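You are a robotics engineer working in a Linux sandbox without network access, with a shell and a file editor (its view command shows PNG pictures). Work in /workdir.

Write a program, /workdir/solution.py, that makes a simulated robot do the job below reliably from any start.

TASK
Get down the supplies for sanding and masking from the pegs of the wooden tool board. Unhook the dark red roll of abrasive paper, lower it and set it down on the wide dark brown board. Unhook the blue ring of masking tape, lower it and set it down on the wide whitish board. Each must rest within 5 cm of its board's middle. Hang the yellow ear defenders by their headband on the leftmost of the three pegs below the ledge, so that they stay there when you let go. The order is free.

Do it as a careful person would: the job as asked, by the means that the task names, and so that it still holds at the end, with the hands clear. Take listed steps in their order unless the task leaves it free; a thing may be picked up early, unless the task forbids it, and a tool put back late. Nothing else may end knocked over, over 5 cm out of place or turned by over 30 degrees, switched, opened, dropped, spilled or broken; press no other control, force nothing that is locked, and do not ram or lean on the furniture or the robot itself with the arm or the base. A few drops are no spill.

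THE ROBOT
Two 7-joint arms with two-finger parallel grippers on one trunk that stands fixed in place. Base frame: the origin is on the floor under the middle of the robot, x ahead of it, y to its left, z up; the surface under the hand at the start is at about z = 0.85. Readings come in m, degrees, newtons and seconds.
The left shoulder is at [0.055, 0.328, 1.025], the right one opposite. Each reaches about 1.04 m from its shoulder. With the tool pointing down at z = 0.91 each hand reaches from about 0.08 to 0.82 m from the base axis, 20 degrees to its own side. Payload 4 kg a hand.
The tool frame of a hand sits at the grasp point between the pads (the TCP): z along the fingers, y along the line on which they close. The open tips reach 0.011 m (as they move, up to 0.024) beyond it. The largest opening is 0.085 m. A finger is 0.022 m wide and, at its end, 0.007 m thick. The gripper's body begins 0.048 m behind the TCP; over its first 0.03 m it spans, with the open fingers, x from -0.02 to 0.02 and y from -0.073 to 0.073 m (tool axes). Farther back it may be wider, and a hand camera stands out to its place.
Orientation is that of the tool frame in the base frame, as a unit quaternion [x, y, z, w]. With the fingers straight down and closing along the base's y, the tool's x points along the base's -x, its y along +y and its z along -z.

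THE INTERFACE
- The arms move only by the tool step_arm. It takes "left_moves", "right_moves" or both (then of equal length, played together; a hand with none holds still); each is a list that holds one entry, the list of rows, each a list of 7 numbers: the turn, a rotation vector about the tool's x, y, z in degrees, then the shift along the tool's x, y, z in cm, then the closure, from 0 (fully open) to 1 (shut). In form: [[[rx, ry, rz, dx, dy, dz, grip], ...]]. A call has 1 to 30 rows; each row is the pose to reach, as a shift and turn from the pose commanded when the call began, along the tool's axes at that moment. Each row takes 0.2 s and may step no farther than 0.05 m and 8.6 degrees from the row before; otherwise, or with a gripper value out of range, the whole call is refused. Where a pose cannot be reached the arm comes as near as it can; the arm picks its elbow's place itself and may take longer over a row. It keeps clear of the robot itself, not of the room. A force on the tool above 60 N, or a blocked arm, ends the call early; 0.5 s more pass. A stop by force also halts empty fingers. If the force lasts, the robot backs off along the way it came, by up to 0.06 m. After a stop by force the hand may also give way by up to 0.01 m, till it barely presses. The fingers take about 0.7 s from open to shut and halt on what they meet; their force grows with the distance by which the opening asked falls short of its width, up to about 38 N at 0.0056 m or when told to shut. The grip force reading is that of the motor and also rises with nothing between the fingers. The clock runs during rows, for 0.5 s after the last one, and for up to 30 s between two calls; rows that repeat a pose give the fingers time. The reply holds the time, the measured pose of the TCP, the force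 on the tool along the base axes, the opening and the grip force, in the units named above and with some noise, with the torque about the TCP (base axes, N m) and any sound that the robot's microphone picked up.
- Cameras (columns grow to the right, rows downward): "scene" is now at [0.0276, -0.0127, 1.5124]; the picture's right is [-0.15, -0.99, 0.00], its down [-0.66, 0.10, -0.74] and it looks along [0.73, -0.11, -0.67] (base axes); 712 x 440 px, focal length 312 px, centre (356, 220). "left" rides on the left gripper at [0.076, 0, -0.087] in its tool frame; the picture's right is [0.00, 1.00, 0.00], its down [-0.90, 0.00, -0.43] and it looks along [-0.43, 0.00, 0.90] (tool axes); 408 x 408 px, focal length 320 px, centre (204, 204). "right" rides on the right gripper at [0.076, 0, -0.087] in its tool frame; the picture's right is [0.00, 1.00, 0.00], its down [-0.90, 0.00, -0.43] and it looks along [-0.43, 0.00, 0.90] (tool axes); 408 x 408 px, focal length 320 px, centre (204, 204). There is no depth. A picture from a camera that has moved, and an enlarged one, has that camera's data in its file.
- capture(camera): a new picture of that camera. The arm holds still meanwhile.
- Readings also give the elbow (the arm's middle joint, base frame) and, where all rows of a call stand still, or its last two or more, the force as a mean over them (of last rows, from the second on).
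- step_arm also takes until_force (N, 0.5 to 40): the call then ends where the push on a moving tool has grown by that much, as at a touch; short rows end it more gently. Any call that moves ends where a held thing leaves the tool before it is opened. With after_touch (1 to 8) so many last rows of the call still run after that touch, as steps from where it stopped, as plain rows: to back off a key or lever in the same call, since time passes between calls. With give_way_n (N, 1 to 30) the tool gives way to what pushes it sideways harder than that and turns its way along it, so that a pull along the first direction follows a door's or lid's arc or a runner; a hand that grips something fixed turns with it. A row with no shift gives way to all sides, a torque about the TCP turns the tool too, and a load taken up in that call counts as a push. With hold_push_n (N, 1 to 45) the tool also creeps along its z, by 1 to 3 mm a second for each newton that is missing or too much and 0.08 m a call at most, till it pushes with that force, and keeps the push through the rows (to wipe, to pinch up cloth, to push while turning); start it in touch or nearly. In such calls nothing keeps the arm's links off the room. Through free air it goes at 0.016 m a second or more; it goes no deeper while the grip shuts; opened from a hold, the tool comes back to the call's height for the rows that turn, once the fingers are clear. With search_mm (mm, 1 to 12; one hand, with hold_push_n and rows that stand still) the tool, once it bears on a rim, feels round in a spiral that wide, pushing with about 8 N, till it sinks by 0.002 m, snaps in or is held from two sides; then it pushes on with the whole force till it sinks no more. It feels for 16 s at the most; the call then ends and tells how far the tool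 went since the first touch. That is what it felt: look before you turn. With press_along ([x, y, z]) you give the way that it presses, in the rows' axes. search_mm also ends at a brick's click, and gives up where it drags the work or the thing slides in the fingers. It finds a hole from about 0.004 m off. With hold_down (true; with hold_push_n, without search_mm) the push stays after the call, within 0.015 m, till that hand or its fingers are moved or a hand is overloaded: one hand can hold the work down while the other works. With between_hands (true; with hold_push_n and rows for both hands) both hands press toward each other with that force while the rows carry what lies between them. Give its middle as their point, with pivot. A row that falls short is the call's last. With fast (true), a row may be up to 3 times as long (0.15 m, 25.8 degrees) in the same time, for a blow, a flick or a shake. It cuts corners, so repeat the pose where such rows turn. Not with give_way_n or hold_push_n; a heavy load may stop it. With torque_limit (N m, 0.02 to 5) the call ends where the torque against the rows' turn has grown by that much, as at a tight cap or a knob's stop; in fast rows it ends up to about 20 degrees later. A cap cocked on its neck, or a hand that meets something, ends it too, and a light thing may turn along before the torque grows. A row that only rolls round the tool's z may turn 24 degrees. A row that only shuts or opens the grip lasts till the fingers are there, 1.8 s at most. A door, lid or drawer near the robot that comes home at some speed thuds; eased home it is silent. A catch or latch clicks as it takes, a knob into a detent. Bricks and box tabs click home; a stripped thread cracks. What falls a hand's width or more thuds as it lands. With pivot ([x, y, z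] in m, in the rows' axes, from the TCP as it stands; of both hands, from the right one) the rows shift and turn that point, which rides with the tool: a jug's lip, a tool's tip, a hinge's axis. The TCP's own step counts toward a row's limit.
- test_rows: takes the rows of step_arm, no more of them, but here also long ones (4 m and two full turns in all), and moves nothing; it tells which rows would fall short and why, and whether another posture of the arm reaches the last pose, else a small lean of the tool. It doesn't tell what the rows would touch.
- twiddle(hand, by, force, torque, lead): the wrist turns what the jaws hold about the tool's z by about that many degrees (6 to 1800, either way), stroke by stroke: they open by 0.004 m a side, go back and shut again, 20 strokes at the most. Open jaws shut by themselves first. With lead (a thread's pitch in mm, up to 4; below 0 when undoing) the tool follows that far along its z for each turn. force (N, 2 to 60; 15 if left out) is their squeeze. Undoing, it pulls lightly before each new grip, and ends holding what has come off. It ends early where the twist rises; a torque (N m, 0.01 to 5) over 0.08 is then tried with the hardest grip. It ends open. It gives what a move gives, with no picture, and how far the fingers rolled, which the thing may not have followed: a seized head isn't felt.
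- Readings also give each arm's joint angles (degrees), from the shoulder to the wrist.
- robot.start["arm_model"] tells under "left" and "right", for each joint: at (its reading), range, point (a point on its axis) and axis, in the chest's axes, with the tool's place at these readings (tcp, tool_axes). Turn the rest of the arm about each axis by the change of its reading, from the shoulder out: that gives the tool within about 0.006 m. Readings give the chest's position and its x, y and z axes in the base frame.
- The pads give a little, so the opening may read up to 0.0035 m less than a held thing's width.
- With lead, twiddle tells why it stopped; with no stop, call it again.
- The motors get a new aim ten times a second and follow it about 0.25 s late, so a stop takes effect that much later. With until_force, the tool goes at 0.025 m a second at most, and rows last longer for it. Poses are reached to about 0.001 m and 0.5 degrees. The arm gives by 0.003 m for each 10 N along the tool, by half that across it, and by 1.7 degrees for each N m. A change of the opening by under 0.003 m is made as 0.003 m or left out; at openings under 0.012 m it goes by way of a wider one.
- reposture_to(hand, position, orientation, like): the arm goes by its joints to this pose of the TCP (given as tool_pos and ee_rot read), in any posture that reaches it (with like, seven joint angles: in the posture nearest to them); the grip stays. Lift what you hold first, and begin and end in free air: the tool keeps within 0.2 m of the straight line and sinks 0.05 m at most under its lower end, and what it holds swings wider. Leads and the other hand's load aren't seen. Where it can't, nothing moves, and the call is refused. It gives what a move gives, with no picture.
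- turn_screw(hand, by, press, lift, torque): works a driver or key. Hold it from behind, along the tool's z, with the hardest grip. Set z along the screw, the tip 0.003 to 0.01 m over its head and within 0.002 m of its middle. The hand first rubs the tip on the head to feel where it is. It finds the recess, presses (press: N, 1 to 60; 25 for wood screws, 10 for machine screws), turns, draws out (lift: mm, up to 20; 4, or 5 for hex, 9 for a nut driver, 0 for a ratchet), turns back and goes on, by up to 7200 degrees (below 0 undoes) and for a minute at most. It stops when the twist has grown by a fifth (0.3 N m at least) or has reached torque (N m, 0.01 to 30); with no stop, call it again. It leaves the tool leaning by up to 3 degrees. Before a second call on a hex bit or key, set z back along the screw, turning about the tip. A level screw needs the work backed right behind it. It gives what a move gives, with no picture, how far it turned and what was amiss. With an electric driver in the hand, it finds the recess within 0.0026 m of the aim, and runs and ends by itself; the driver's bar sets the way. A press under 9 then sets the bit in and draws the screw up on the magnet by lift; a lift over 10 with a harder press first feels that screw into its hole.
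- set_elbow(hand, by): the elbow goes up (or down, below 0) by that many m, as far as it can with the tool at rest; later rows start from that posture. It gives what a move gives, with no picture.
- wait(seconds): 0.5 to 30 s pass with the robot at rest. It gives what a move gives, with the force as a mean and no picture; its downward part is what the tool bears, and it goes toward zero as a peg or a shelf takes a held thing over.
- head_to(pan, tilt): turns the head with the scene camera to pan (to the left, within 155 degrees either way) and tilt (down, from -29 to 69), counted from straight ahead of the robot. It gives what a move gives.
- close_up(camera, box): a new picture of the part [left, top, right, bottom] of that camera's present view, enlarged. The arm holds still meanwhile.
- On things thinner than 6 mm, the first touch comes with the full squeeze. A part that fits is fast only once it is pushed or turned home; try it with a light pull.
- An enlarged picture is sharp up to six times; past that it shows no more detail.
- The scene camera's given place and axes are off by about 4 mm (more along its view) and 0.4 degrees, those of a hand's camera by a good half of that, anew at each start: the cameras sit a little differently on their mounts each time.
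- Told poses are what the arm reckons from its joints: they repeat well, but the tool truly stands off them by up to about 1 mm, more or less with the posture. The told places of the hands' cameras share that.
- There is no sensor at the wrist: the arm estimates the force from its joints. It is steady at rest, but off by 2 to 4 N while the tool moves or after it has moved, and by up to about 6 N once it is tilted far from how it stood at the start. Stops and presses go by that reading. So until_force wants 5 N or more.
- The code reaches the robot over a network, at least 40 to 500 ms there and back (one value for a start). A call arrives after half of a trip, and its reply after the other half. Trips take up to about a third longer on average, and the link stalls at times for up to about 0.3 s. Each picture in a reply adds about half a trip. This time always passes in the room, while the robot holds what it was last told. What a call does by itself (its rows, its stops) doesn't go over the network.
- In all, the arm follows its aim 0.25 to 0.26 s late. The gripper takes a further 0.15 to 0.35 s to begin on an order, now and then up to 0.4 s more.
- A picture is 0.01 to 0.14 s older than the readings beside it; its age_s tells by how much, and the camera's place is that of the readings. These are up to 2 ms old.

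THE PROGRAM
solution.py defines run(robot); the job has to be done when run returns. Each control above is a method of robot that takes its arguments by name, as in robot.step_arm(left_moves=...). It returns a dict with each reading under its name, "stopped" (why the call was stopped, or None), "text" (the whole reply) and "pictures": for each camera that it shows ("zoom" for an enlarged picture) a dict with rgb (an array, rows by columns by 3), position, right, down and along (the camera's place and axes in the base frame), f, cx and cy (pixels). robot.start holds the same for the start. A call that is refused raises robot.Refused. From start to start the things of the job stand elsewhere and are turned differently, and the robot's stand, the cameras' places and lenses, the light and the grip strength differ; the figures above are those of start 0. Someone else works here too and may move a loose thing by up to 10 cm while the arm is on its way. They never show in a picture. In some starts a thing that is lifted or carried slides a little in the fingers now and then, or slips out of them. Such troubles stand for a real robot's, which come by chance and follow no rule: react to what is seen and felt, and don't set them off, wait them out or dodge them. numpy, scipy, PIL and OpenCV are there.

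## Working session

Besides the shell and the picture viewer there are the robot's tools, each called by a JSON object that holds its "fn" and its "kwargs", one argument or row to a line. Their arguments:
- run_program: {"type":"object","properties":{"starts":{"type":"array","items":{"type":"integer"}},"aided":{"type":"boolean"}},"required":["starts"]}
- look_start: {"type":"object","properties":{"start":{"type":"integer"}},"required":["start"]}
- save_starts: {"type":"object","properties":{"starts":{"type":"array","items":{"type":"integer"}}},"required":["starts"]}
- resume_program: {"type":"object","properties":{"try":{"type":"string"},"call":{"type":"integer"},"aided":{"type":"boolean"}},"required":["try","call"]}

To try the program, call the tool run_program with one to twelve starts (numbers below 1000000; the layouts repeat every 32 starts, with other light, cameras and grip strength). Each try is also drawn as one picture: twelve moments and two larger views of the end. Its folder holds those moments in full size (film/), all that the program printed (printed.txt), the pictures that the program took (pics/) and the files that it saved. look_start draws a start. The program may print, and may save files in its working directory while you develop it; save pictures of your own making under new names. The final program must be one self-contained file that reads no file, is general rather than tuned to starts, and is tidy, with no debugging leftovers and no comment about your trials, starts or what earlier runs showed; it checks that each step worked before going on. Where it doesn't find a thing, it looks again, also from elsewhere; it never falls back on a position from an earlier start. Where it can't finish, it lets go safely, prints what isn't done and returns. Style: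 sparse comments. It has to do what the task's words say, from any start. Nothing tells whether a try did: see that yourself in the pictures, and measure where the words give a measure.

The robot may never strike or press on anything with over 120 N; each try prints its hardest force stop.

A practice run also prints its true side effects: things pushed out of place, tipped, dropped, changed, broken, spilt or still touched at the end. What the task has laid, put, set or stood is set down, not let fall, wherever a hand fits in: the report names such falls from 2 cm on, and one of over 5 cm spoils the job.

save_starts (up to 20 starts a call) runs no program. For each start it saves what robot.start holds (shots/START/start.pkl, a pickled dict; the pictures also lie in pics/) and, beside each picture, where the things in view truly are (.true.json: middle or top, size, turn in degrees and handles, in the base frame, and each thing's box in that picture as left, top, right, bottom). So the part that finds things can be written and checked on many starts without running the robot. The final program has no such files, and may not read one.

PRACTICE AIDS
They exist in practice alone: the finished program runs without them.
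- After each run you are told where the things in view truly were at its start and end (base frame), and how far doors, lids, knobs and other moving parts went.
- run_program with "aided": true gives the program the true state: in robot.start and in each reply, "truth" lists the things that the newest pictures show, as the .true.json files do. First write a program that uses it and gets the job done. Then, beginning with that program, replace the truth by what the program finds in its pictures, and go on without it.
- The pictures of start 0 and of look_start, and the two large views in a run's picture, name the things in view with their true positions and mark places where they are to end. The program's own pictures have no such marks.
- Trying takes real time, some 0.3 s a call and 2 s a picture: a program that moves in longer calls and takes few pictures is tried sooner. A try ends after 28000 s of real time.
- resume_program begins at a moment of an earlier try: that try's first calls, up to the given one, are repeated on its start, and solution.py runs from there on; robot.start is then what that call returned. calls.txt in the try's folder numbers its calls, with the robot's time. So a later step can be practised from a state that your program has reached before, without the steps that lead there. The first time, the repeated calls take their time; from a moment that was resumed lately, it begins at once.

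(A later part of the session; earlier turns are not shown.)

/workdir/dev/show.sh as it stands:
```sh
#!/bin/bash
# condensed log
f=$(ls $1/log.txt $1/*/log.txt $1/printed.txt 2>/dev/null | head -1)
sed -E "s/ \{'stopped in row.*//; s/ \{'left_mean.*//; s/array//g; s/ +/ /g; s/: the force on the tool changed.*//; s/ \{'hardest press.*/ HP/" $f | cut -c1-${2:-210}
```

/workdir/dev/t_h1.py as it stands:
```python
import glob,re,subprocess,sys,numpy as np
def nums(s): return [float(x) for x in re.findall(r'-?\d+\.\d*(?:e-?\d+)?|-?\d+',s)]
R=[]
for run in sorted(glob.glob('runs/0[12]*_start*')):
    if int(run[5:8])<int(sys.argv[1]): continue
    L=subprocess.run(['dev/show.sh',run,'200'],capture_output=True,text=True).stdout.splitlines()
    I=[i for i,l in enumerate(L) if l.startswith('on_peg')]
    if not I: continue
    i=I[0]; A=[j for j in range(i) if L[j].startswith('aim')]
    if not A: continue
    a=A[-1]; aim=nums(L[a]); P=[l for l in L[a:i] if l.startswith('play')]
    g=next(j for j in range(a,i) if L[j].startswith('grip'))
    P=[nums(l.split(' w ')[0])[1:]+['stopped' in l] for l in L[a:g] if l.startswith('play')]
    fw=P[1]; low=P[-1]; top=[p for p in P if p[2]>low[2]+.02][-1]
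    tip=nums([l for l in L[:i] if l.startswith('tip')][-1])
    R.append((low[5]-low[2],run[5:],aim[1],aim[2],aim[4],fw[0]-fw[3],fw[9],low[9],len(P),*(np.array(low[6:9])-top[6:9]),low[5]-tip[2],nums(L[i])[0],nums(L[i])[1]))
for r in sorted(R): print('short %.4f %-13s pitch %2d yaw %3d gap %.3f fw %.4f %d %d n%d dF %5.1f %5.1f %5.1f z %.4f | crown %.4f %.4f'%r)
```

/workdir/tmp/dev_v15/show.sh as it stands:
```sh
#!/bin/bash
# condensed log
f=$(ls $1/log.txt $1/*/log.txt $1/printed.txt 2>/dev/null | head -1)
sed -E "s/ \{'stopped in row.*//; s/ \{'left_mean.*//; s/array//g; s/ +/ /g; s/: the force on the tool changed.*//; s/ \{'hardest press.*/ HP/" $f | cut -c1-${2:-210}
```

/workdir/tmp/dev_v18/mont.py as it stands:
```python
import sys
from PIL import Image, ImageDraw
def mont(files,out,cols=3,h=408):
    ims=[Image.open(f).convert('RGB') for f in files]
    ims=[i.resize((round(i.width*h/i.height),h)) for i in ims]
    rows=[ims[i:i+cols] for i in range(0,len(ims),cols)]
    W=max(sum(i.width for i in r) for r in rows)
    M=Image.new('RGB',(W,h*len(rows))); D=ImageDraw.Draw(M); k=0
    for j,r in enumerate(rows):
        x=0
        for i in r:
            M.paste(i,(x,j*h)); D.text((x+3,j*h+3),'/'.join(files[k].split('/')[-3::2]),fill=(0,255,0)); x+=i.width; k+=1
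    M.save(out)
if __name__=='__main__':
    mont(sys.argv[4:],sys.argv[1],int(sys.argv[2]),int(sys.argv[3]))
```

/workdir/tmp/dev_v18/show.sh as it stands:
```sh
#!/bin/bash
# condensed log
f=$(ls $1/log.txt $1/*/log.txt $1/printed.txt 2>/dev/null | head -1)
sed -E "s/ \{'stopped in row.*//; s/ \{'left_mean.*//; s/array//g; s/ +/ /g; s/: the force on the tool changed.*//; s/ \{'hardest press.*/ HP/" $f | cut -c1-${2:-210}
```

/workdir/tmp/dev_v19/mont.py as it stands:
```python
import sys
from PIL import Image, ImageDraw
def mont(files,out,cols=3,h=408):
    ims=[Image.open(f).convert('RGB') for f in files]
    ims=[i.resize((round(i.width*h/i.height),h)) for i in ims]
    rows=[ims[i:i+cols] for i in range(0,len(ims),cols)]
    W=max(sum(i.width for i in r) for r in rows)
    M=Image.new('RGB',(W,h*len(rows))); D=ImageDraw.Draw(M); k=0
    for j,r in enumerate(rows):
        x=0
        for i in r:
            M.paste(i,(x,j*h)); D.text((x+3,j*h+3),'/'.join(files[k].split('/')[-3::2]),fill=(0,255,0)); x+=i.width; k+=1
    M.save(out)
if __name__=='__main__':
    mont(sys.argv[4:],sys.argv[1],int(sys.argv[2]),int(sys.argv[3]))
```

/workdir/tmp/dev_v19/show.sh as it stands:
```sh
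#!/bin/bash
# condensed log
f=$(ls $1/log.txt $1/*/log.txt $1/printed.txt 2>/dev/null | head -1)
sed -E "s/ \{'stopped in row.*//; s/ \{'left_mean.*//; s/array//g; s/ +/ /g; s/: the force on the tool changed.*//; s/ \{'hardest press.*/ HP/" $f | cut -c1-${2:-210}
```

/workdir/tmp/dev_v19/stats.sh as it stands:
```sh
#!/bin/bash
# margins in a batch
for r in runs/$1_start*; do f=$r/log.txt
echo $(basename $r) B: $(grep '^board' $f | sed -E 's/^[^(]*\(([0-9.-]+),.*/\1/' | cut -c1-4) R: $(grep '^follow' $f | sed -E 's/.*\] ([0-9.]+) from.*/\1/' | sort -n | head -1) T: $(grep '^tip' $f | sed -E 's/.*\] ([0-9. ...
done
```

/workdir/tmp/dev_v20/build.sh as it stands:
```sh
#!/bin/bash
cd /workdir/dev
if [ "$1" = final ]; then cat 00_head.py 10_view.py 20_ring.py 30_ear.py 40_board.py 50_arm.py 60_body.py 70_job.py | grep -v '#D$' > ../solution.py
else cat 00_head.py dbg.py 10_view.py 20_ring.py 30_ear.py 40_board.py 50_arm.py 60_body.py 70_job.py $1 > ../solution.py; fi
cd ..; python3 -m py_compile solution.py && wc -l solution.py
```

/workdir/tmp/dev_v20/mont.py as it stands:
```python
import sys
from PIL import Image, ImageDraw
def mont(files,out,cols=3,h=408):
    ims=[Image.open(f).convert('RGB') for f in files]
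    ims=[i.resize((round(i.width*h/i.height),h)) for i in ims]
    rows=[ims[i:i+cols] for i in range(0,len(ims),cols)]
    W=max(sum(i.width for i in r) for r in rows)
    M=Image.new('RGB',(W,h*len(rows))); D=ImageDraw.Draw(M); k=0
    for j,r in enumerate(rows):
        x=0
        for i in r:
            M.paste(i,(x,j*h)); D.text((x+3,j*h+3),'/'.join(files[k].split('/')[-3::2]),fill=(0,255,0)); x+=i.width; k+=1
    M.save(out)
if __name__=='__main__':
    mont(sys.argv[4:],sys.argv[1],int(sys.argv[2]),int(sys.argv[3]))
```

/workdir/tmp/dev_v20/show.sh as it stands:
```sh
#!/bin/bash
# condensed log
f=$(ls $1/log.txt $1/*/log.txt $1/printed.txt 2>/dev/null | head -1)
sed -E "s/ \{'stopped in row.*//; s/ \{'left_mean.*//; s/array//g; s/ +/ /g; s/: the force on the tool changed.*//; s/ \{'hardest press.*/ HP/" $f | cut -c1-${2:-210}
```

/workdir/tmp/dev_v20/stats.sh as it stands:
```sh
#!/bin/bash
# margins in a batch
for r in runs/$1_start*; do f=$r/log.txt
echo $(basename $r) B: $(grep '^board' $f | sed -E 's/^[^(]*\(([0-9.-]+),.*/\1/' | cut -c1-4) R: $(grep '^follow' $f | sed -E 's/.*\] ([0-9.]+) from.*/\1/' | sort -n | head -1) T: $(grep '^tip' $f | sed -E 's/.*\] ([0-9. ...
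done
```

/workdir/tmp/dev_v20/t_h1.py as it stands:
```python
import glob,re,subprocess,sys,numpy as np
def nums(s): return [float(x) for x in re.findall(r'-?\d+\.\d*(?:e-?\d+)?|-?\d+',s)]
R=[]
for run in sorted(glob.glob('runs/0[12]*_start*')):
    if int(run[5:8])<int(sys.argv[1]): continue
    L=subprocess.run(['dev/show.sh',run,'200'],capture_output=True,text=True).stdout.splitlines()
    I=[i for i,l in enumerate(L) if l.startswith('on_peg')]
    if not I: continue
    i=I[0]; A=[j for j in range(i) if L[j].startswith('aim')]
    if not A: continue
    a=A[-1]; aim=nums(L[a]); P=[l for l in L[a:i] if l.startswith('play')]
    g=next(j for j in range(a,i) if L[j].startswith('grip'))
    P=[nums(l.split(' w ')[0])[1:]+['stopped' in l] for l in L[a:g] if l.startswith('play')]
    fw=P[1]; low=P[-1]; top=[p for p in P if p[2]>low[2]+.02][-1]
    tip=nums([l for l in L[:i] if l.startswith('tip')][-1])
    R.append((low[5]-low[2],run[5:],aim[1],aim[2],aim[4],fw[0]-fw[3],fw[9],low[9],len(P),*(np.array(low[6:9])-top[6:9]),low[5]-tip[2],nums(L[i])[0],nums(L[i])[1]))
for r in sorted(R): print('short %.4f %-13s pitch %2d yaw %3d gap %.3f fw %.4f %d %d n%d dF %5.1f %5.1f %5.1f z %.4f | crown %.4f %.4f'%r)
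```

```bash
cd /workdir && dev/show.sh runs/027_start161 170 | awk '/^plan/{n++} n>=3{print}' | sed -n 14,75p; python3 dev/t_h1.py 27; dev/stats.sh 027
```

```text
play left 3 [0.3068 0.196 0.9223] at [0.3068 0.1961 0.9222] F [-0.5, 0.4, -0.4] w 0.0304 t 144.8 
refit 3 [84.6 85.3 85.2] [0.97, 0.96, 0.96] [([0.3047, 0.255 , 0.876 ]), ([0.304 , 0.2546, 0.8779]), ([0.3039, 0.2546, 0.8781])]
track [0.3047 0.255 0.876 ] [-0.5191 -0.8351 -0.1822] [-0.0962 -0.1548 0.9833] [0.97, 0.98, 0.97]
play left 2 [0.3076 0.1963 0.9184] at [0.3077 0.1959 0.9188] F [-1.0, -0.4, -0.3] w 0.0304 t 147.3 
play left 10 [0.3111 0.2019 0.883 ] at [0.3109 0.2021 0.8827] F [-1.1, -0.4, -1.1] w 0.0304 t 150.0 
grip left 0 0.0113 35.9 [-1.9, -0.6, -1.4] None
play left 12 [0.3908 0.2021 1.0128] at [0.3921 0.2028 1.0121] F [-0.3, 0.7, -3.9] w 0.0113 t 154.9 
held [-0.001 0.0518 0.0131] 0.0036 [-1.416 -1.6945 0.9404] 0.99
aim (-9.714542150164343, 0, 0, 0.027, 0.0266, 0.6)
play left 19 [0.5811 0.0498 1.1361] at [0.4097 0.1826 1.0147] F [-1.1, 0.2, -0.1] w 0.0 t 156.7 stopped in row 4 (left hand): the held thing left the tool; the commanded 
TROUBLE at t 156.7 ear defenders onto the leftmost peg it slipped out of the fingers
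grip left 0.085 0.0853 0.1 [-1.1, 0.0, -1.1] None
go left [0.27 0.4455 1.18 ] q [-29. -10. 0. 91. -0. 99. 29.] got [-27. -10. 2. 91. 0. 99. 29.] t 167.7 None
refit 1 [86. 96.5 93.4] [0.62, 0.69, 0.65] [([0.4812, 0.1743, 0.876 ]), ([0.478 , 0.1739, 0.8843]), ([0.4746, 0.1729, 0.8889])]
defenders [0.478 0.1739 0.8843] [-0.4206 -0.8991 -0.1216] [-0.1571 -0.0599 0.9858] 0.69 [37.8685 19.6514] 95.38846354479767
plan 1.16 left [-0.8966 -0.4099 -0.1678] [ 0.1571 0.0599 -0.9858]
grip left 0.085 0.0853 0.1 [-0.6, -0.8, -0.5] None
go left [0.8043 0.2537 1.2066] q [ -4. 28. -20. 100. -21. -42. 25.] got [ -2. 29. -17. 100. -20. -41. 23.] t 178.4 None
play left 6 [0.8043 0.1437 1.2066] at [0.8039 0.1436 1.2067] F [1.1, 0.8, 0.8] w 0.0853 t 180.7 
tip [0.9243 0.1987 1.2266] 0.21240275 was [0.9243 0.1987 1.2266]
play left 3 [0.7539 0.1436 1.2067] at [0.754 0.1446 1.2069] F [2.0, 1.3, -0.5] w 0.0853 t 182.2 
go left [0.4056 0.1428 1.0378] q [ 35. 9. 0. 100. 9. 67. 28.] got [ 32. 8. -3. 100. 9. 66. 27.] t 188.9 None
refit 1 [ 50.1 198.2 74.7] [0.63, 0.95, 0.38] [([0.4746, 0.1844, 0.876 ]), ([0.466 , 0.1729, 0.9008]), ([0.471 , 0.1773, 0.8871])]
track [0.466 0.1729 0.9008] [-0.6131 -0.7809 -0.1197] [-0.5615 0.3241 0.7614] [0.95]
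plan 5.83 left [ 0.1124 0.9415 -0.3179] [ 0.5615 -0.3241 -0.7614]
go left [0.3678 0.1772 1.0426] q [ 54. -21. 21. 136. 21. 24. 132.] got [ 55. -22. 22. 137. 22. 24. 131.] t 195.7 None
refit 2 [ 32.6 144.7 144.7] [0.55, 0.95, 0.95] [([0.4709, 0.1794, 0.876 ]), ([0.4665, 0.1738, 0.9016]), ([0.4663, 0.1737, 0.9012])]
track [0.4663 0.1737 0.9012] [-0.6139 -0.7797 -0.1235] [-0.5591 0.319 0.7653] [0.96, 0.95]
grip left 0.03 0.0299 0.2 [1.8, 0.1, 1.0] None
play left 4 [0.4077 0.1548 0.9897] at [0.4074 0.1542 0.9896] F [0.4, -0.3, 0.2] w 0.0299 t 200.2 
refit 3 [ 19. 119.7 119.8] [0.55, 0.95, 0.95] [([0.4712, 0.1777, 0.876 ]), ([0.4666, 0.1738, 0.9014]), ([0.4664, 0.1738, 0.9017])]
track [0.4664 0.1738 0.9017] [-0.6131 -0.7803 -0.1235] [-0.5586 0.3176 0.7662] [0.96, 0.95, 0.95]
play left 2 [0.4302 0.142 0.9596] at [0.4304 0.1424 0.9604] F [1.6, -0.4, -0.9] w 0.0299 t 203.6 
refit 4 [11.1 99. 99. ] [0.55, 0.91, 0.91] [([0.4705, 0.1774, 0.876 ]), ([0.4665, 0.1738, 0.9017]), ([0.4666, 0.1738, 0.9016])]
track [0.4665 0.1738 0.9017] [-0.6122 -0.781 -0.1232] [-0.5583 0.3166 0.7669] [0.96, 0.95, 0.95, 0.91]
play left 2 [0.4326 0.1407 0.9566] at [0.4324 0.1405 0.9559] F [1.8, -0.4, 0.0] w 0.0299 t 206.3 
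play left 9 [0.4527 0.1293 0.929 ] at [0.4525 0.1297 0.929 ] F [0.2, -0.1, 1.0] w 0.0299 t 208.8 
grip left 0 0.0107 35.9 [1.1, -1.5, 0.4] None
play left 12 [0.5 0.1297 1.0592] at [0.5 0.1285 1.0588] F [1.4, -0.2, -1.9] w 0.0107 t 213.8 
held [-0.0031 0.0515 0.0203] 0.0091 [ 2.2902 -1.4505 1.1629] 0.98
aim (-9.72811226912833, 0, 0, 0.027, 0.0222, 0.6)
play left 30 [0.7561 0.2193 1.2654] at [0.756 0.2178 1.2667] F [1.7, -0.3, -1.5] w 0.0107 t 220.9 
play left 4 [0.764 0.2312 1.2672] at [0.7632 0.2316 1.2677] F [1.1, -0.2, -2.3] w 0.0107 t 222.5 
sweep q [ 23. 16. 15. 95. -28. -13. 70.] got [ 17. 16. 6. 96. -34. -14. 79.]
held [-0.0032 0.0517 0.0217] 0.0042 [-2.071 2.1191 1.3564] 0.99
aim (-9.573679566462403, 2, -6, 0.027, 0.0252, 0.4)
play left 5 [0.8578 0.2333 1.2532] at [0.8575 0.2335 1.2536] F [0.2, 1.2, -0.8] w 0.0107 t 225.2 
held [-0.003 0.0518 0.0214] 0.0013 [-0.7679 0.657 -0.2041] 0.98
aim (-9.610720716109958, 0, -6, 0.027, 0.0225, 0.5)
play left 2 [0.8719 0.2331 1.252 ] at [0.8719 0.2336 1.2521] F [0.4, 0.1, -1.8] w 0.0107 t 227.4 
play left 16 [0.9353 0.2331 1.2431] at [0.9355 0.2331 1.2428] F [1.0, -0.8, -1.6] w 0.0107 t 231.3 
play left 2 [0.9325 0.2331 1.2432] at [0.933 0.2327 1.2431] F [0.9, 1.2, -1.9] w 0.0107 t 232.3 
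play left 9 [0.9325 0.2331 1.2072] at [0.9325 0.2338 1.2236] F [1.3, -0.4, 0.6] w 0.0107 t 234.7 stopped in row 8 (left hand)
grip left 0.0427 0.0432 0.1 [1.4, -0.9, -0.2] None
play left 8 [0.8732 0.2327 1.2319] at [0.8734 0.2332 1.2315] F [2.0, 1.5, -0.2] w 0.0432 t 238.6 
grip left 0 0.0 28.3 [1.9, 1.6, 0.0] None
go left [0.7643 0.1987 1.1666] q [ 11. 29. -10. 108. -26. -51. 22.] got [ 10. 29. -12. 108. -26. -51. 23.] t 243.8 None
grip left 0.085 0.0853 0.0 [1.0, 1.7, 0.7] None
on_peg [ 0.0047 -0.0002 0.0017] 0.97 5.786764104731039
go left [0.27 0.4455 1.18 ] q [-11. -10. 13. 91. 2. 99. 25.] got [-12. -11. 13. 91. 2. 99. 25.] t 254.9 None
board whitish board (1.0962965658732824, ([0.406, 0.072, 0.87 ]), ([0.9945, 0.1045, 0. ]))
ring masking tape 0.96 [0.4067 0.069 0.8816] [-0.0164 -0.0032 0.9999]
short 0.0136 027_start162  pitch  2 yaw   0 gap 0.026 fw 0.0001 0 1 n4 dF   1.3  -1.1   3.1 z -0.0066 | crown 0.0010 0.0020
short 0.0140 027_start144  pitch  0 yaw   0 gap 0.024 fw 0.0000 0 1 n4 dF  -0.5   0.6   3.7 z -0.0065 | crown -0.0013 0.0041
short 0.0152 027_start166  pitch  4 yaw -12 gap 0.033 fw 0.0020 0 1 n4 dF   0.4   2.8   4.1 z -0.0072 | crown -0.0020 0.0008
short 0.0154 027_start163  pitch  0 yaw   6 gap 0.024 fw -0.0005 0 1 n4 dF   1.7   2.5   1.5 z -0.0044 | crown 0.0020 -0.0018
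short 0.0156 027_start147  pitch  2 yaw   0 gap 0.025 fw -0.0002 0 1 n4 dF   0.2   0.3   3.2 z -0.0056 | crown 0.0016 0.0026
short 0.0157 027_start167  pitch  0 yaw   0 gap 0.024 fw -0.0009 0 1 n4 dF   1.2  -0.5   2.2 z -0.0058 | crown 0.0017 0.0003
short 0.0158 027_start160  pitch  0 yaw  -6 gap 0.024 fw -0.0002 0 1 n4 dF  -0.5  -1.8   2.4 z -0.0039 | crown 0.0017 0.0018
short 0.0159 027_start164  pitch  2 yaw   6 gap 0.029 fw 0.0001 0 1 n4 dF  -2.0  -3.3   2.8 z -0.0061 | crown 0.0052 -0.0015
short 0.0164 027_start161  pitch  0 yaw  -6 gap 0.022 fw -0.0002 0 1 n4 dF   0.4  -1.6   2.5 z -0.0030 | crown 0.0047 -0.0002
short 0.0169 027_start145  pitch  0 yaw   0 gap 0.026 fw 0.0024 1 1 n4 dF   1.9  -0.4   3.1 z -0.0038 | crown 0.0050 0.0040
short 0.0169 027_start146  pitch  0 yaw   0 gap 0.029 fw 0.0026 1 1 n4 dF  -0.9  -0.7   3.6 z -0.0086 | crown 0.0059 -0.0002
short 0.0174 027_start165  pitch  0 yaw   6 gap 0.025 fw 0.0000 0 1 n4 dF   0.6   1.1   2.2 z -0.0041 | crown 0.0026 -0.0003
027_start144 B: 1.54 0.79 0.45 1.27 1.75 1.05 0.83 1.36 1.14 1.21 R: 0.88 T: 0.21 H: 0.99 P: -0.0013:0.97 0.0034:0.98
027_start145 B: 1.49 1.00 0.79 1.14 1.69 1.02 0.84 1.34 1.16 1.30 R: 0.89 T: 0.17 H: 0.94 P: 0.005:0.97 0.0035:0.97
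027_start146 B: 1.41 1.11 0.75 1.26 1.78 1.03 0.82 1.41 1.04 1.31 R: 0.88 T: 0.21 H: 0.95 P: 0.0059:0.97 0.0042:0.98
027_start147 B: 1.68 1.02 0.77 1.34 1.73 0.63 0.57 1.35 1.23 1.34 R: 0.89 T: 0.20 H: 0.98 P: 0.0016:0.97 -0.0076:0.95
027_start160 B: 1.51 0.96 0.68 1.20 1.74 0.86 0.11 1.45 1.26 1.18 1.22 R: 0.8 T: 0.22 H: 0.99 P: 0.0017:0.97 -0.0115:0.97
027_start161 B: 1.42 1.03 0.72 1.21 1.71 0.95 0.85 1.43 1.09 1.33 R: 0.89 T: 0.22 0.21 H: 0.98 P: 0.0047:0.97 0.006:0.98
027_start162 B: 1.34 0.78 0.55 1.08 1.59 0.99 0.87 1.43 0.97 1.33 R: 0.89 T: 0.19 H: 0.99 P: 0.001:0.97 0.0001:0.98
027_start163 B: 1.49 1.06 0.76 1.29 1.78 1.00 0.87 1.39 1.17 1.37 R: 0.88 T: 0.22 H: 0.96 P: 0.002:0.96 -0.002:0.98
027_start164 B: 1.57 0.89 0.73 1.08 1.78 1.07 0.77 1.35 1.12 1.29 R: 0.9 T: 0.19 H: 0.98 P: 0.0052:0.97 -0.0004:0.96
027_start165 B: 1.46 0.91 0.68 1.12 1.73 1.11 0.77 1.37 1.13 1.25 R: 0.9 T: 0.20 H: 0.98 P: 0.0026:0.96 0.0034:0.97
027_start166 B: 1.69 0.91 0.71 1.11 1.79 0.87 0.85 1.38 1.27 1.26 R: 0.89 T: 0.20 H: 0.95 P: -0.002:0.96 -0.0169:0.96
027_start167 B: 1.70 0.95 0.58 1.34 1.76 1.12 0.85 1.42 1.21 1.20 R: 0.9 T: 0.20 H: 0.98 P: 0.0017:0.96 0.0028:0.97
```

View /workdir/runs/027_start161/film.png

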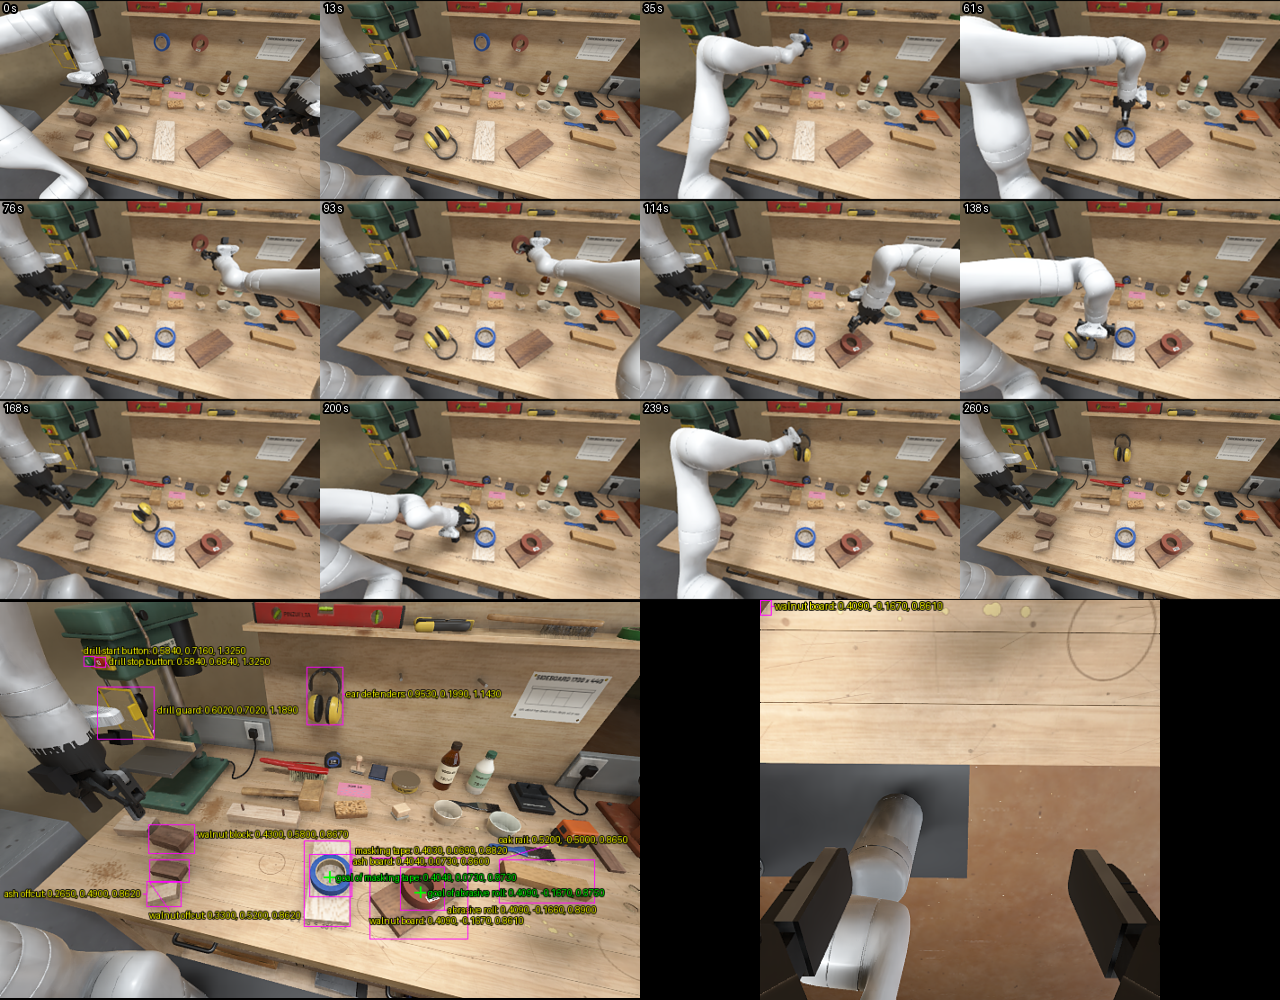

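```bash
cd /workdir && dev/build.sh final && cat dev/10_view.py dev/20_ring.py dev/40_board.py | grep -v '#D$'; python3 -m pyflakes solution.py 2>&1 | head; awk 'length>120{print FILENAME": "FNR": "length}' solution.py; grep -n "log(\|_LOG\|sys\.\|open(" solution.py
```

```text
1399 solution.py
# ---------------------------------------------------------------- pictures

class View:
    """One picture with its camera, and the colour measures drawn from it."""

    def __init__(self, picture, cast=(0, 0)):
        self.origin = np.array(picture['position'], float)
        self.axes = np.array([picture[k] for k in ('right', 'down', 'along')], float)
        self.f = picture['f']
        self.centre = np.array([picture['cx'], picture['cy']]) - 0.5
        self.rgb = np.asarray(picture['rgb'])
        self.shape = self.rgb.shape[:2]
        r, g, b = np.log(cv2.GaussianBlur(self.rgb.astype(np.float32), (0, 0), 0.8) + 4).transpose(2, 0, 1)
        self.light, self.warmth, self.purple = g, r - b - cast[0], r + b - 2 * g - cast[1]
        self.hidden = np.zeros(self.shape, np.uint8)

    def off_wood(self, image):
        """A colour measure, counted from its usual value on the wood in this picture."""
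        wood = (self.hidden == 0) & (self.warmth > 0.15) & (np.abs(self.purple) < 0.2) & (self.light > 4)
        return image - np.median(image[wood] if wood.sum() > 500 else image)

    @cached_property
    def tint(self):
        """Near 0 on wood, lit or shaded; well below 0 on black and on steel."""
        return self.off_wood(self.warmth + 0.28 * self.light)

    @cached_property
    def yellow(self):
        level = np.minimum((-0.22 - self.purple) / 0.08, (self.warmth + 0.28 * self.light - 1.85) / 0.1)
        level = np.minimum(level, (self.light - 3.9) / 0.2)
        return (np.clip(level, -1, 1) * (1 - self.hidden)).astype(np.float32)

    @cached_property
    def black(self):
        level = np.minimum((-0.19 - self.tint) / 0.1, (5.1 - self.light) / 0.2)
        return (np.clip(level, -1, 1) * (1 - self.hidden)).astype(np.float32)

    @cached_property
    def glare(self):
        """Where a colour channel is at the end of its range."""
        rgb = cv2.GaussianBlur(self.rgb.astype(np.float32), (0, 0), 1.2)
        return (rgb > 0.96 * np.maximum(np.percentile(rgb, 99.5, axis=(0, 1)), 225)).any(-1)

    @cached_property
    def clutter(self):
        odd = (np.abs(self.tint) > 0.1) | (np.abs(self.off_wood(self.purple)) > 0.07)
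        return (odd & ~self.glare | (self.off_wood(self.light) < -0.6)).astype(np.float32)

    def depth(self, points):
        return (points - self.origin) @ self.axes[2]

    def project(self, points):
        c = (points - self.origin) @ self.axes.T
        return c[..., :2] / np.maximum(c[..., 2:], 0.005) * self.f + self.centre

    def ray(self, pixel):
        return unit(np.append((np.asarray(pixel) - self.centre) / self.f, 1) @ self.axes)

    def at_height(self, pixel, z):
        ray = self.ray(pixel)
        return self.origin + ray * (z - self.origin[2]) / min(ray[2], -1e-3)

    def outline(self, points):
        return cv2.convexHull(np.clip(self.project(points), -2e4, 2e4).astype(np.float32))[:, 0]

    def paint(self, mask, points, value=1):
        cv2.fillConvexPoly(mask, np.round(self.outline(points) * 8).astype(np.int32), value, shift=3)
        return mask

    def sample(self, image, points):
        """Values of an image at these places, and whether each place is in plain sight."""
        uv = self.project(points).astype(np.float32)
        flat = uv.reshape(-1, 1, 2) if uv.ndim == 2 else uv
        values = cv2.remap(image, flat, None, cv2.INTER_LINEAR, borderMode=cv2.BORDER_REPLICATE)
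        hidden = cv2.remap(self.hidden, flat, None, cv2.INTER_NEAREST, borderValue=1)
        seen = (hidden.reshape(uv.shape[:-1]) == 0) & (self.depth(points) > 0.02)
        return values.reshape(uv.shape[:-1] + image.shape[2:]), seen

    def mask(self, colour):
        if colour == 'blue':
            m = (self.warmth < -0.35) & (self.light > 2.6)
        elif colour == 'red':
            m = (self.purple > 0.19) & (self.warmth > 0.42) & (self.warmth < 1.5) & (self.light > 2.6)
        else:
            m = self.yellow > 0
        m = cv2.medianBlur(m.astype(np.uint8), 3)
        return cv2.morphologyEx(m, cv2.MORPH_CLOSE, np.ones((3, 3))) & (1 - self.hidden)


def colour_cast(picture):
    """A camera's white balance: how much too warm and too purple it shows the lit part of the bench."""
    view = View(picture)
    lit = view.light > np.median(view.light)
    return np.median(view.warmth[lit]) - 0.32, np.median(view.purple[lit]) + 0.045


def inside_by(polygon, pixels):
    """How far each pixel lies inside a convex polygon (below 0: outside)."""
    edge = np.roll(polygon, -1, 0) - polygon
    normal = edge[:, ::-1] * [-1, 1] / (np.linalg.norm(edge, axis=1, keepdims=True) + 1e-9)
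    normal *= np.sign(((polygon.mean(0) - polygon) * normal).sum(1, keepdims=True))
    return (pixels @ normal.T - (polygon * normal).sum(1)).min(1)


def finger_blocks(opening):
    """Convex blocks, in the tool frame, that cover the fingers and their links."""
    tip, g = finger_tip(opening), opening / 2

    def slab(x, y0, y1, *zs):
        return np.array(list(product((-x, x), (y0, y1), zs)))

    blocks = [slab(0.0125, g - 0.002, g + 0.009, tip + 0.001, tip - 0.04),
              np.vstack([slab(0.01, g, g + 0.014, tip - 0.006), slab(0.016, g - 0.002, g + 0.022, tip - 0.046)]),
              np.vstack([slab(0.021, g - 0.004, g + 0.016, tip - 0.04), slab(0.021, 0.003, 0.03, -0.07)]),
              np.vstack([slab(0.016, g, g + 0.04, tip - 0.04), slab(0.016, 0.01, 0.073, -0.07)])]
    return blocks + [b * [1, -1, 1] for b in blocks]


def finger_tip(opening):
    return 0.024 - 0.013 * (max(opening, 0) / 0.085) ** 2.5


# ---------------------------------------------------------------- rings

def ring_rims(ring, centre, axis, eye):
    """Points on the two outer rims, and on the coloured face's inner rim that is turned to the eye."""
    half = axis * ring.width / 2 * np.sign(axis @ (eye - centre) or 1)
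    rim = circle(centre, axis, ring.outer)
    return np.vstack([rim + half, rim - half]), circle(centre + half, axis, ring.face)


def ring_mask(ring, centre, axis, view):
    body, hole = ring_rims(ring, centre, axis, view.origin)
    return view.paint(view.paint(np.zeros(view.shape, np.uint8), body), hole, 0)


def ring_match(ring, centre, axis, view, blob):
    """Overlap of a coloured blob with the part of the ring that should show."""
    model = ring_mask(ring, centre, axis, view) & (1 - view.hidden)
    return (model & blob).sum() / max((model | blob).sum(), 1)


def blob_edge(view, blob):
    rim = cv2.morphologyEx(blob, cv2.MORPH_GRADIENT, cv2.getStructuringElement(cv2.MORPH_CROSS, (3, 3)))
    rim[cv2.dilate(view.hidden, np.ones((5, 5))) > 0] = 0
    pixels = np.argwhere(rim)[:, ::-1].astype(float)
    return pixels[np.linspace(0, len(pixels) - 1, min(len(pixels), 300)).astype(int)]


def fit_ring(ring, centre, axis, edges, stiffness=1.0):
    """Pose of the ring whose outline runs along the edge pixels of (view, pixels) pairs."""
    basis = frame(axis, np.eye(3)[np.argmin(np.abs(axis))])

    def pose(x):
        return centre + x[:3] * 0.01, unit(basis @ [x[3] * 0.2, x[4] * 0.2, 1])

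    def misfit(x):
        out = [x * 0.3 * stiffness]
        for view, pixels in edges:
            body, hole = ring_rims(ring, *pose(x), view.origin)
            out.append(np.minimum(inside_by(view.outline(body), pixels), -inside_by(view.outline(hole), pixels)))
        return np.concatenate(out)

    x = np.ones(5) * 1e-3
    for loss, scale in (('soft_l1', 4), ('cauchy', 1)):
        x = least_squares(lambda d: misfit(x + d - 1), np.ones(5), loss=loss, f_scale=scale,
                          diff_step=3e-3, max_nfev=25, xtol=1e-3).x + x - 1
    return pose(x)


def ring_candidates(ring, view, near=None, within=0.2):
    """(match, centre, axis) for each blob that may be the ring, the best first."""
    count, labels, stats, _ = cv2.connectedComponentsWithStats(view.mask(ring.colour))
    axes = [X, Z, Y, unit(X + Y), unit(X - Y), unit(X + Z), unit(X - Z), unit(Y + Z), unit(Y - Z)]
    found = []
    for i in 1 + np.argsort(-stats[1:count, cv2.CC_STAT_AREA])[:6]:
        blob = (labels == i).astype(np.uint8)
        pixels = blob_edge(view, blob)
        if len(pixels) < 60:
            continue
        middle, radius = cv2.minEnclosingCircle(pixels.astype(np.float32))
        ray = view.ray(middle)
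        centre = view.origin + ray * 1.05 * ring.outer * view.f / radius / (ray @ view.axes[2]) ** 1.5
        if near is not None and np.linalg.norm(np.cross(near - view.origin, ray)) > within:
            continue
        best = (0,)
        guesses = sorted(((ring_match(ring, centre, a, view, blob), k) for k, a in enumerate(axes)), reverse=True)
        for first, k in guesses[:3]:
            if first < 0.35 or best[0] > 0.88:
                break
            c, a = fit_ring(ring, centre, axes[k], [(view, pixels)])
            if c[2] > BENCH - 0.04 and (near is None or np.linalg.norm(c - near) < within):
                best = max(best, (ring_match(ring, c, a, view, blob), c, a), key=lambda fit: fit[0])
        if best[0] > 0.45:
            found.append(best)
    return sorted(found, key=lambda fit: -fit[0])


def find_ring(ring, view, near=None, like=None):
    """The ring's pose at the tool board or on the bench, and its match; or None."""
    for match, centre, axis in ring_candidates(ring, view, near):
        at_wall = centre[0] > 0.75 and centre[2] < BENCH + 0.45
        if match > 0.62 and (at_wall or centre[2] < BENCH + 0.11):
            return settled(ring, ring_pose(centre, axis, like)), match
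    return None


def follow_ring(ring, view, pose, stiffness=1.0):
    """The ring's pose, where it shows close to the given one; else None."""
    centre, axis = pose[0], pose[1][:, 2]
    _, labels = cv2.connectedComponents(view.mask(ring.colour))
    touched = np.unique(labels[ring_mask(ring, centre, axis, view) > 0])
    blob = np.isin(labels, touched[touched > 0]).astype(np.uint8)
    pixels = blob_edge(view, blob)
    if len(pixels) < 60:
        return None
    centre, axis = fit_ring(ring, centre, axis, [(view, pixels)], stiffness)
    return (centre, frame(axis, pose[1][:, 1])) if ring_match(ring, centre, axis, view, blob) > 0.72 else None


def ring_pose(centre, axis, like=None):
    """A ring's own frame: z along its axis, away from the hand; y toward the wall that is pinched."""
    if like is None:
        like = frame(unit(X - 2 * Z), Y if abs(axis[1]) < 0.8 else X)
    return centre, frame(axis * np.sign(axis @ like[:, 2]), like[:, 1])


def settled(ring, pose):
    """A ring that seems to lie nearly flat does lie flat."""
    (x, y, z), axes = pose
    if angle(axes[:, 2], -Z) > 15:
        return pose
    return np.array([x, y, max(z, BENCH + ring.width / 2)]), frame(-Z, axes[:, 1])


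def track_ring(ring, views, pose):
    seen = follow_ring(ring, views[-1], pose)
    if seen is None or apart(seen, pose) > 0.02:
        found = find_ring(ring, views[-1], *pose)
        seen = found[0] if found else seen
    return seen and settled(ring, seen)


def fit_held_ring(ring, view, tool, held):
    """The ring's pose in the tool frame after it has slid or turned between the pads."""
    pose = placed(tool, held)
    seen = follow_ring(ring, view, pose, 2.0)
    if seen is None:
        fits = [fit for fit in ring_candidates(ring, view, pose[0], 0.08) if fit[0] > 0.72]
        seen = ring_pose(*fits[0][1:], pose[1]) if fits else pose
    return placed(inverse(tool), seen)


def ring_grasp(ring, lean, roll):
    """Tool pose in the ring's frame for a pinch on its wall, and the width that the fingers meet."""
    sin, cos = abs(np.sin(np.radians(lean))), np.cos(np.radians(lean))
    sunk = min(ring.width - 0.005, 0.028) - 0.013 * sin
    inner = np.sqrt(ring.inner ** 2 - ((0.011 + sunk / 2 * sin) / cos) ** 2)
    axes = turn(Y, lean) @ turn(Z, roll)
    wall = np.array([0, ring.outer + inner, sunk - ring.width]) / 2
    return (wall + axes[:, 2] * (sunk / 2 / cos - 0.023), axes), ring.outer - inner


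def ring_flat(ring, top, way):
    return top + Z * ring.width / 2, frame(-Z, way)


def ring_on(ring, pose, place, tolerance):
    d = pose[0] - ring_flat(ring, *place)[0]
    return np.hypot(*d[:2]) < tolerance and abs(d[2]) < 0.025 and angle(pose[1][:, 2], -Z) < 20


# ---------------------------------------------------------------- boards and pegs

CELL = 0.004


def bench_grid(middle, half, z):
    xs, ys = (m + np.arange(-h, h, CELL) for m, h in zip(middle[:2], half))
    return np.stack(np.meshgrid(xs, ys, [z], indexing='ij'), -1)[:, :, 0]


def board_signs(board, view, grid):
    """Per cell: 1 where it looks like the board and -1 like the bench; and the change of that look along x and y."""
    if board.pale:
        measure = -(view.warmth + 0.15 * view.light) / 0.15
    else:
        measure = (view.purple - 0.03 * view.light) / 0.11
    other = view.mask('blue') | view.mask('red') | view.mask('yellow') | (view.light < 3.3)
    other |= (view.tint < -0.3) & ~view.glare
    layers = np.dstack([cv2.GaussianBlur(measure, (0, 0), 1.2), cv2.dilate(other, np.ones((5, 5))), view.glare])
    values, seen = view.sample(layers.astype(np.float32), grid)
    level, seen, glare = values[..., 0], seen & (values[..., 1] < 0.5), values[..., 2] > 0.5
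    across = np.outer([-1, -1, 0, 1, 1], [1, 1, 1]) / 6
    slope = np.dstack([cv2.filter2D(level, -1, kernel) for kernel in (across, across.T)])
    slope[cv2.erode(seen.astype(np.uint8), np.ones((5, 5))) == 0] = np.nan
    area = (seen & glare) * np.float32(0 if board.pale else -1)
    seen &= ~glare
    if seen.sum() > 200:
        bench = np.percentile(level[seen], 30)
        for size in ((200, 200), (50, 50), (50, 50)):
            bare = (seen & (np.abs(level - bench) < 0.5)).astype(np.float32)
            total, share = (cv2.blur(cv2.blur(image, size), size) for image in (bare * level, bare))
            bench = (total + 0.01 * bench) / (share + 0.01)
        area += np.clip((level - bench - 0.45) * 4, -1, 1) * (seen & (level - bench < 2.2))
    return area, slope


def find_board(board, views, before=None):
    """The middle of the board's top and its long way, or None. With 'before' it follows a board seen earlier."""
    middle, half = (before[0], (0.27, 0.27)) if before else (np.array([0.48, 0]), (0.33, 0.9))
    grid = bench_grid(middle, half, BENCH + board.height)
    areas, slopes = zip(*(board_signs(board, view, grid) for view in views))
    area = sum(areas)
    like, unlike = np.minimum(area, 3 * area), np.minimum(-0.7 * area, -1.4 * area)
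    cells = bench_grid(np.zeros(2), (0.16, 0.16), 0)
    best = None
    for yaw in range(0, 180, 3):
        axes = turn(Z, yaw)
        along = cells @ axes[:, :2]
        beyond = np.abs(along) - BOARD_SIZE / 2
        border = (beyond.max(-1) > 0.004) & (beyond.max(-1) < 0.024)
        terms = [(like, (beyond.max(-1) < 0) * 0.05), (unlike, border * 0.05)]
        for k, side in product((0, 1), (1, -1)):
            drop = np.nansum(np.clip((np.array(slopes) @ axes[:2, k] * -side - 0.15) * 5, -1, 1), 0)
            edge = np.maximum(1 - np.abs(beyond[..., k]) / CELL, 0) * (beyond[..., 1 - k] < 0)
            terms.append((drop, edge * (along[..., k] * side > 0) * (1.5, 1)[k]))
        score = sum(cv2.filter2D(image.astype(np.float32), -1, weight, borderType=cv2.BORDER_CONSTANT)
                    for image, weight in terms) * CELL / (2 * BOARD_SIZE.sum())
        if before:
            score = score - 0.6 * np.linalg.norm(grid - before[0], axis=-1) + 0.05 * abs(axes[:, 0] @ before[1])
        cell = np.unravel_index(np.argmax(score), score.shape)
        if best is None or score[cell] > best[0]:
            best = score[cell], grid[cell], axes[:, 0]
    return best[1:] if best[0] > (0.4 if before else 0.75) else None


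def find_peg(views, near, slack):
    """The bare steel tip of a peg, and how clearly it shows in the worst of the views."""
    steps = [np.arange(-s, s, 0.001) for s in slack]
    grid = near + np.stack(np.meshgrid(*steps, indexing='ij'), -1).reshape(len(steps[0]), -1, 3)
    spots = []
    for view in views:
        size = PEG_RADIUS * view.f / view.depth(near)
        spot = cv2.GaussianBlur(view.warmth, (0, 0), 2.5 * size) - cv2.GaussianBlur(view.warmth, (0, 0), 0.6 * size)
        values, seen = view.sample(spot, grid)
        spots.append(values * seen)
    cell = np.unravel_index(np.argmax(np.sum(spots, 0) + np.min(spots, 0)), grid.shape[:2])
    return grid[cell], min(s[cell] for s in spots)


python3.13: No module named pyflakes
solution.py: 535: 121
93:        r, g, b = np.log(cv2.GaussianBlur(self.rgb.astype(np.float32), (0, 0), 0.8) + 4).transpose(2, 0, 1)
```

```bash
cd /workdir && ls runs/026_start138/pics | grep left.png | tail -8 | tr '\n' ' '; python3 dev/mont.py tmp/m.png 4 400 $(ls runs/026_start138/pics/*left.png | tail -5 | head -4); for r in runs/02[1-7]_start*; do dev/show.sh $r 120 | grep '^held \[' | tail -1 | sed "s|^|$r |"; done | sort -k6 -n | awk '{print}' | python3 -c "
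import sys,re
R=[]
for l in sys.stdin:
    n=[float(x) for x in re.findall(r'-?\d+\.\d*',l.split('held')[1])]
    R.append((n[2],n[0],l.split()[0]))
R.sort()
print([round(r[0],3) for r in R]); print(R[-8:])"
```

```text
087_left.png 091_left.png 094_left.png 096_left.png 102_left.png 106_left.png 108_left.png 120_left.png [0.001, 0.004, 0.004, 0.006, 0.006, 0.008, 0.008, 0.009, 0.009, 0.009, 0.01, 0.01, 0.01, 0.01, 0.01, 0.011, 0.011, 0.011, 0.011, 0.012, 0.012, 0.012, 0.013, 0.013, 0.013, 0.013, 0.013, 0.013, 0.014, 0.014, 0.014, 0.014, 0.014, 0.014, 0.014, 0.014, 0.014, 0.015, 0.015, 0.015, 0.015, 0.015, 0.015, 0.015, 0.015, 0.015, 0.016, 0.017, 0.017, 0.018, 0.018, 0.018, 0.018, 0.018, 0.018, 0.019, 0.019, 0.019, 0.019, 0.02, 0.02, 0.02, 0.02, 0.021, 0.021, 0.021, 0.021, 0.021, 0.021, 0.021, 0.022, 0.022, 0.023, 0.024, 0.024, 0.027, 0.028, 0.033]
[(0.022, -0.0039, 'runs/027_start163'), (0.0222, -0.0041, 'runs/023_start108'), (0.023, -0.0042, 'runs/025_start137'), (0.024, -0.0052, 'runs/024_start129'), (0.024, -0.0036, 'runs/024_start82'), (0.0269, -0.0004, 'runs/024_start64'), (0.0275, -0.0029, 'runs/026_start142'), (0.0334, 0.0083, 'runs/026_start138')]
```

View /workdir/tmp/m.png

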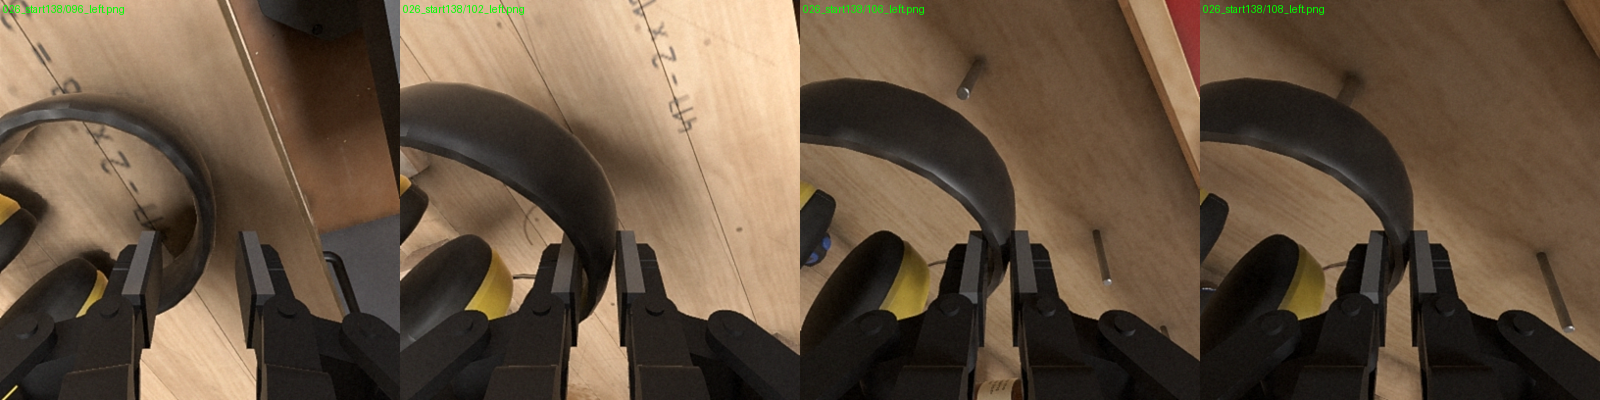

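```bash
cd /workdir && for r in runs/02[1-7]_start*; do dev/show.sh $r 120 | grep '^held \[' | head -1 | sed "s|^|$r |"; done | python3 -c "
import sys,re
R=[]
for l in sys.stdin:
    n=[float(x) for x in re.findall(r'-?\d+\.\d*',l.split('held')[1])]
    R.append((n[3],n[2],n[0],n[4:7],l.split()[0]))
R.sort()
print([round(r[0],3) for r in R])
for r in R[-10:]: print(r)"; for r in 023_start99 024_start64 025_start138; do echo $r; dev/show.sh runs/$r 130 | grep '^held \[\|^aim\|TROUBLE\|^aside\|grip [a-z]* 0 '; done
```

```text
[0.003, 0.003, 0.004, 0.004, 0.004, 0.005, 0.005, 0.005, 0.005, 0.006, 0.006, 0.006, 0.006, 0.006, 0.006, 0.006, 0.006, 0.007, 0.007, 0.007, 0.007, 0.007, 0.007, 0.008, 0.008, 0.008, 0.008, 0.008, 0.008, 0.009, 0.009, 0.009, 0.009, 0.009, 0.009, 0.009, 0.009, 0.009, 0.009, 0.009, 0.01, 0.01, 0.01, 0.01, 0.01, 0.011, 0.011, 0.012, 0.012, 0.012, 0.012, 0.012, 0.013, 0.013, 0.013, 0.013, 0.014, 0.015, 0.015, 0.015, 0.015, 0.015, 0.015, 0.016, 0.016, 0.016, 0.017, 0.017, 0.019, 0.02, 0.021, 0.024, 0.025, 0.03, 0.031, 0.035, 0.043, 0.052]
(0.0186, 0.0168, 0.0012, [-1.505, 16.6774, -4.2371], 'runs/026_start142')
(0.0198, 0.024, -0.0013, [1.9839, 11.3353, 1.189], 'runs/025_start137')
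(0.0205, 0.0226, -0.0064, [-2.0235, -2.1967, -10.286], 'runs/023_start108')
(0.0236, -0.0018, 0.0032, [-7.8045, 0.7762, 0.6523], 'runs/023_start105')
(0.0245, 0.001, 0.0013, [9.6866, 7.4317, -1.973], 'runs/024_start110')
(0.0297, 0.026, -0.0007, [2.713, 21.2104, 1.3056], 'runs/024_start64')
(0.0306, 0.0264, 0.0063, [-10.1459, 16.1879, 5.0049], 'runs/026_start138')
(0.0347, -0.0042, 0.0072, [13.7694, 9.0665, 2.8653], 'runs/022_start78')
(0.0433, -0.0073, 0.0091, [17.6416, 9.8475, 7.7885], 'runs/025_start78')
(0.0519, 0.0407, 0.0088, [-15.7112, 22.0728, 6.1592], 'runs/023_start99')
023_start99
grip left 0 0.0194 26.9 [-1.6, 0.5, 1.3] None
grip right 0 0.0258 27.3 [-1.5, 1.0, 0.7] None
grip right 0 0.011 26.6 [0.7, -0.8, 1.1] None
held [ 0.0088 -0.0496 0.0407] 0.0519 [-15.7112 22.0728 6.1592] 0.98
aim None
TROUBLE at t 169.2 ear defenders onto the leftmost peg they have turned too far in the fingers
held [ 0.0084 -0.0496 0.0423] 0.0023 [ 0.0141 0.618 -0.2237] 0.99
aside [0.392 0.0837 0.876 ] [ 0.2003 -0.9626 -0.1822]
held [ 0.0096 -0.0493 0.0441] 0.0035 [-0.3746 1.3611 0.5483] 0.99
grip right 0 0.011 26.9 [0.1, -1.5, 1.6] None
held [-0.0003 -0.0529 0.0146] 0.0029 [ 2.4931 -0.8096 0.6421] 0.99
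aim (-8.378153140680709, 0, 0, 0.026, 0.0257, 1.7)
held [ 0.0003 -0.0527 0.0174] 0.0082 [-3.5877 4.8166 -0.5252] 0.99
aim (-8.186490912972705, 2, 6, 0.026, 0.021, 1.5)
held [-0.0007 -0.0528 0.0141] 0.0052 [ 1.8211 -0.7587 -0.5123] 0.98
aim (-8.192136753559877, 0, 6, 0.026, 0.0207, 1.6)
024_start64
grip right 0 0.0192 41.7 [-0.3, 0.2, -1.6] None
grip right 0 0.0264 42.1 [-0.5, 1.6, -1.1] None
grip left 0 0.0112 41.9 [0.9, 0.5, 2.4] None
held [-0.0007 0.0519 0.026 ] 0.0297 [ 2.713 21.2104 1.3056] 0.99
aim (-1.2362990139965688, 6, -18, 0.0247, 0.0096, 4.4)
held [-0.0003 0.0518 0.027 ] 0.0026 [0.5202 1.4554 0.7652] 0.99
aim (-0.12238507464869652, 8, -18, 0.0201, 0.0108, 3.5)
held [-0.0004 0.0519 0.0269] 0.0008 [-0.5256 0.2994 0.3018] 0.98
aim (-0.1356707658322358, 8, -18, 0.0201, 0.011, 3.5)
025_start138
grip left 0 0.0183 23.6 [-0.4, 1.5, 1.4] None
grip right 0 0.0265 22.6 [-2.3, 0.5, 7.9] None
grip left 0 0.0108 23.3 [0.0, 0.1, 0.8] None
held [-0.002 -0.0518 0.0113] 0.0069 [ 0.3955 3.3671 -0.9005] 0.97
aim (-8.847271102628255, 2, -6, 0.033, 0.0168, 1.9)
held [ 0.0009 -0.0518 0.0106] 0.0064 [-0.5253 3.7893 0.8305] 1.0
aim (-8.453916181501699, 4, -6, 0.033, 0.015, 2.0)
held [ 0.0008 -0.0518 0.0109] 0.0006 [-0.1915 0.0757 -0.185 ] 1.0
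aim (-8.317447891120832, 4, -6, 0.033, 0.0146, 2.0)
```

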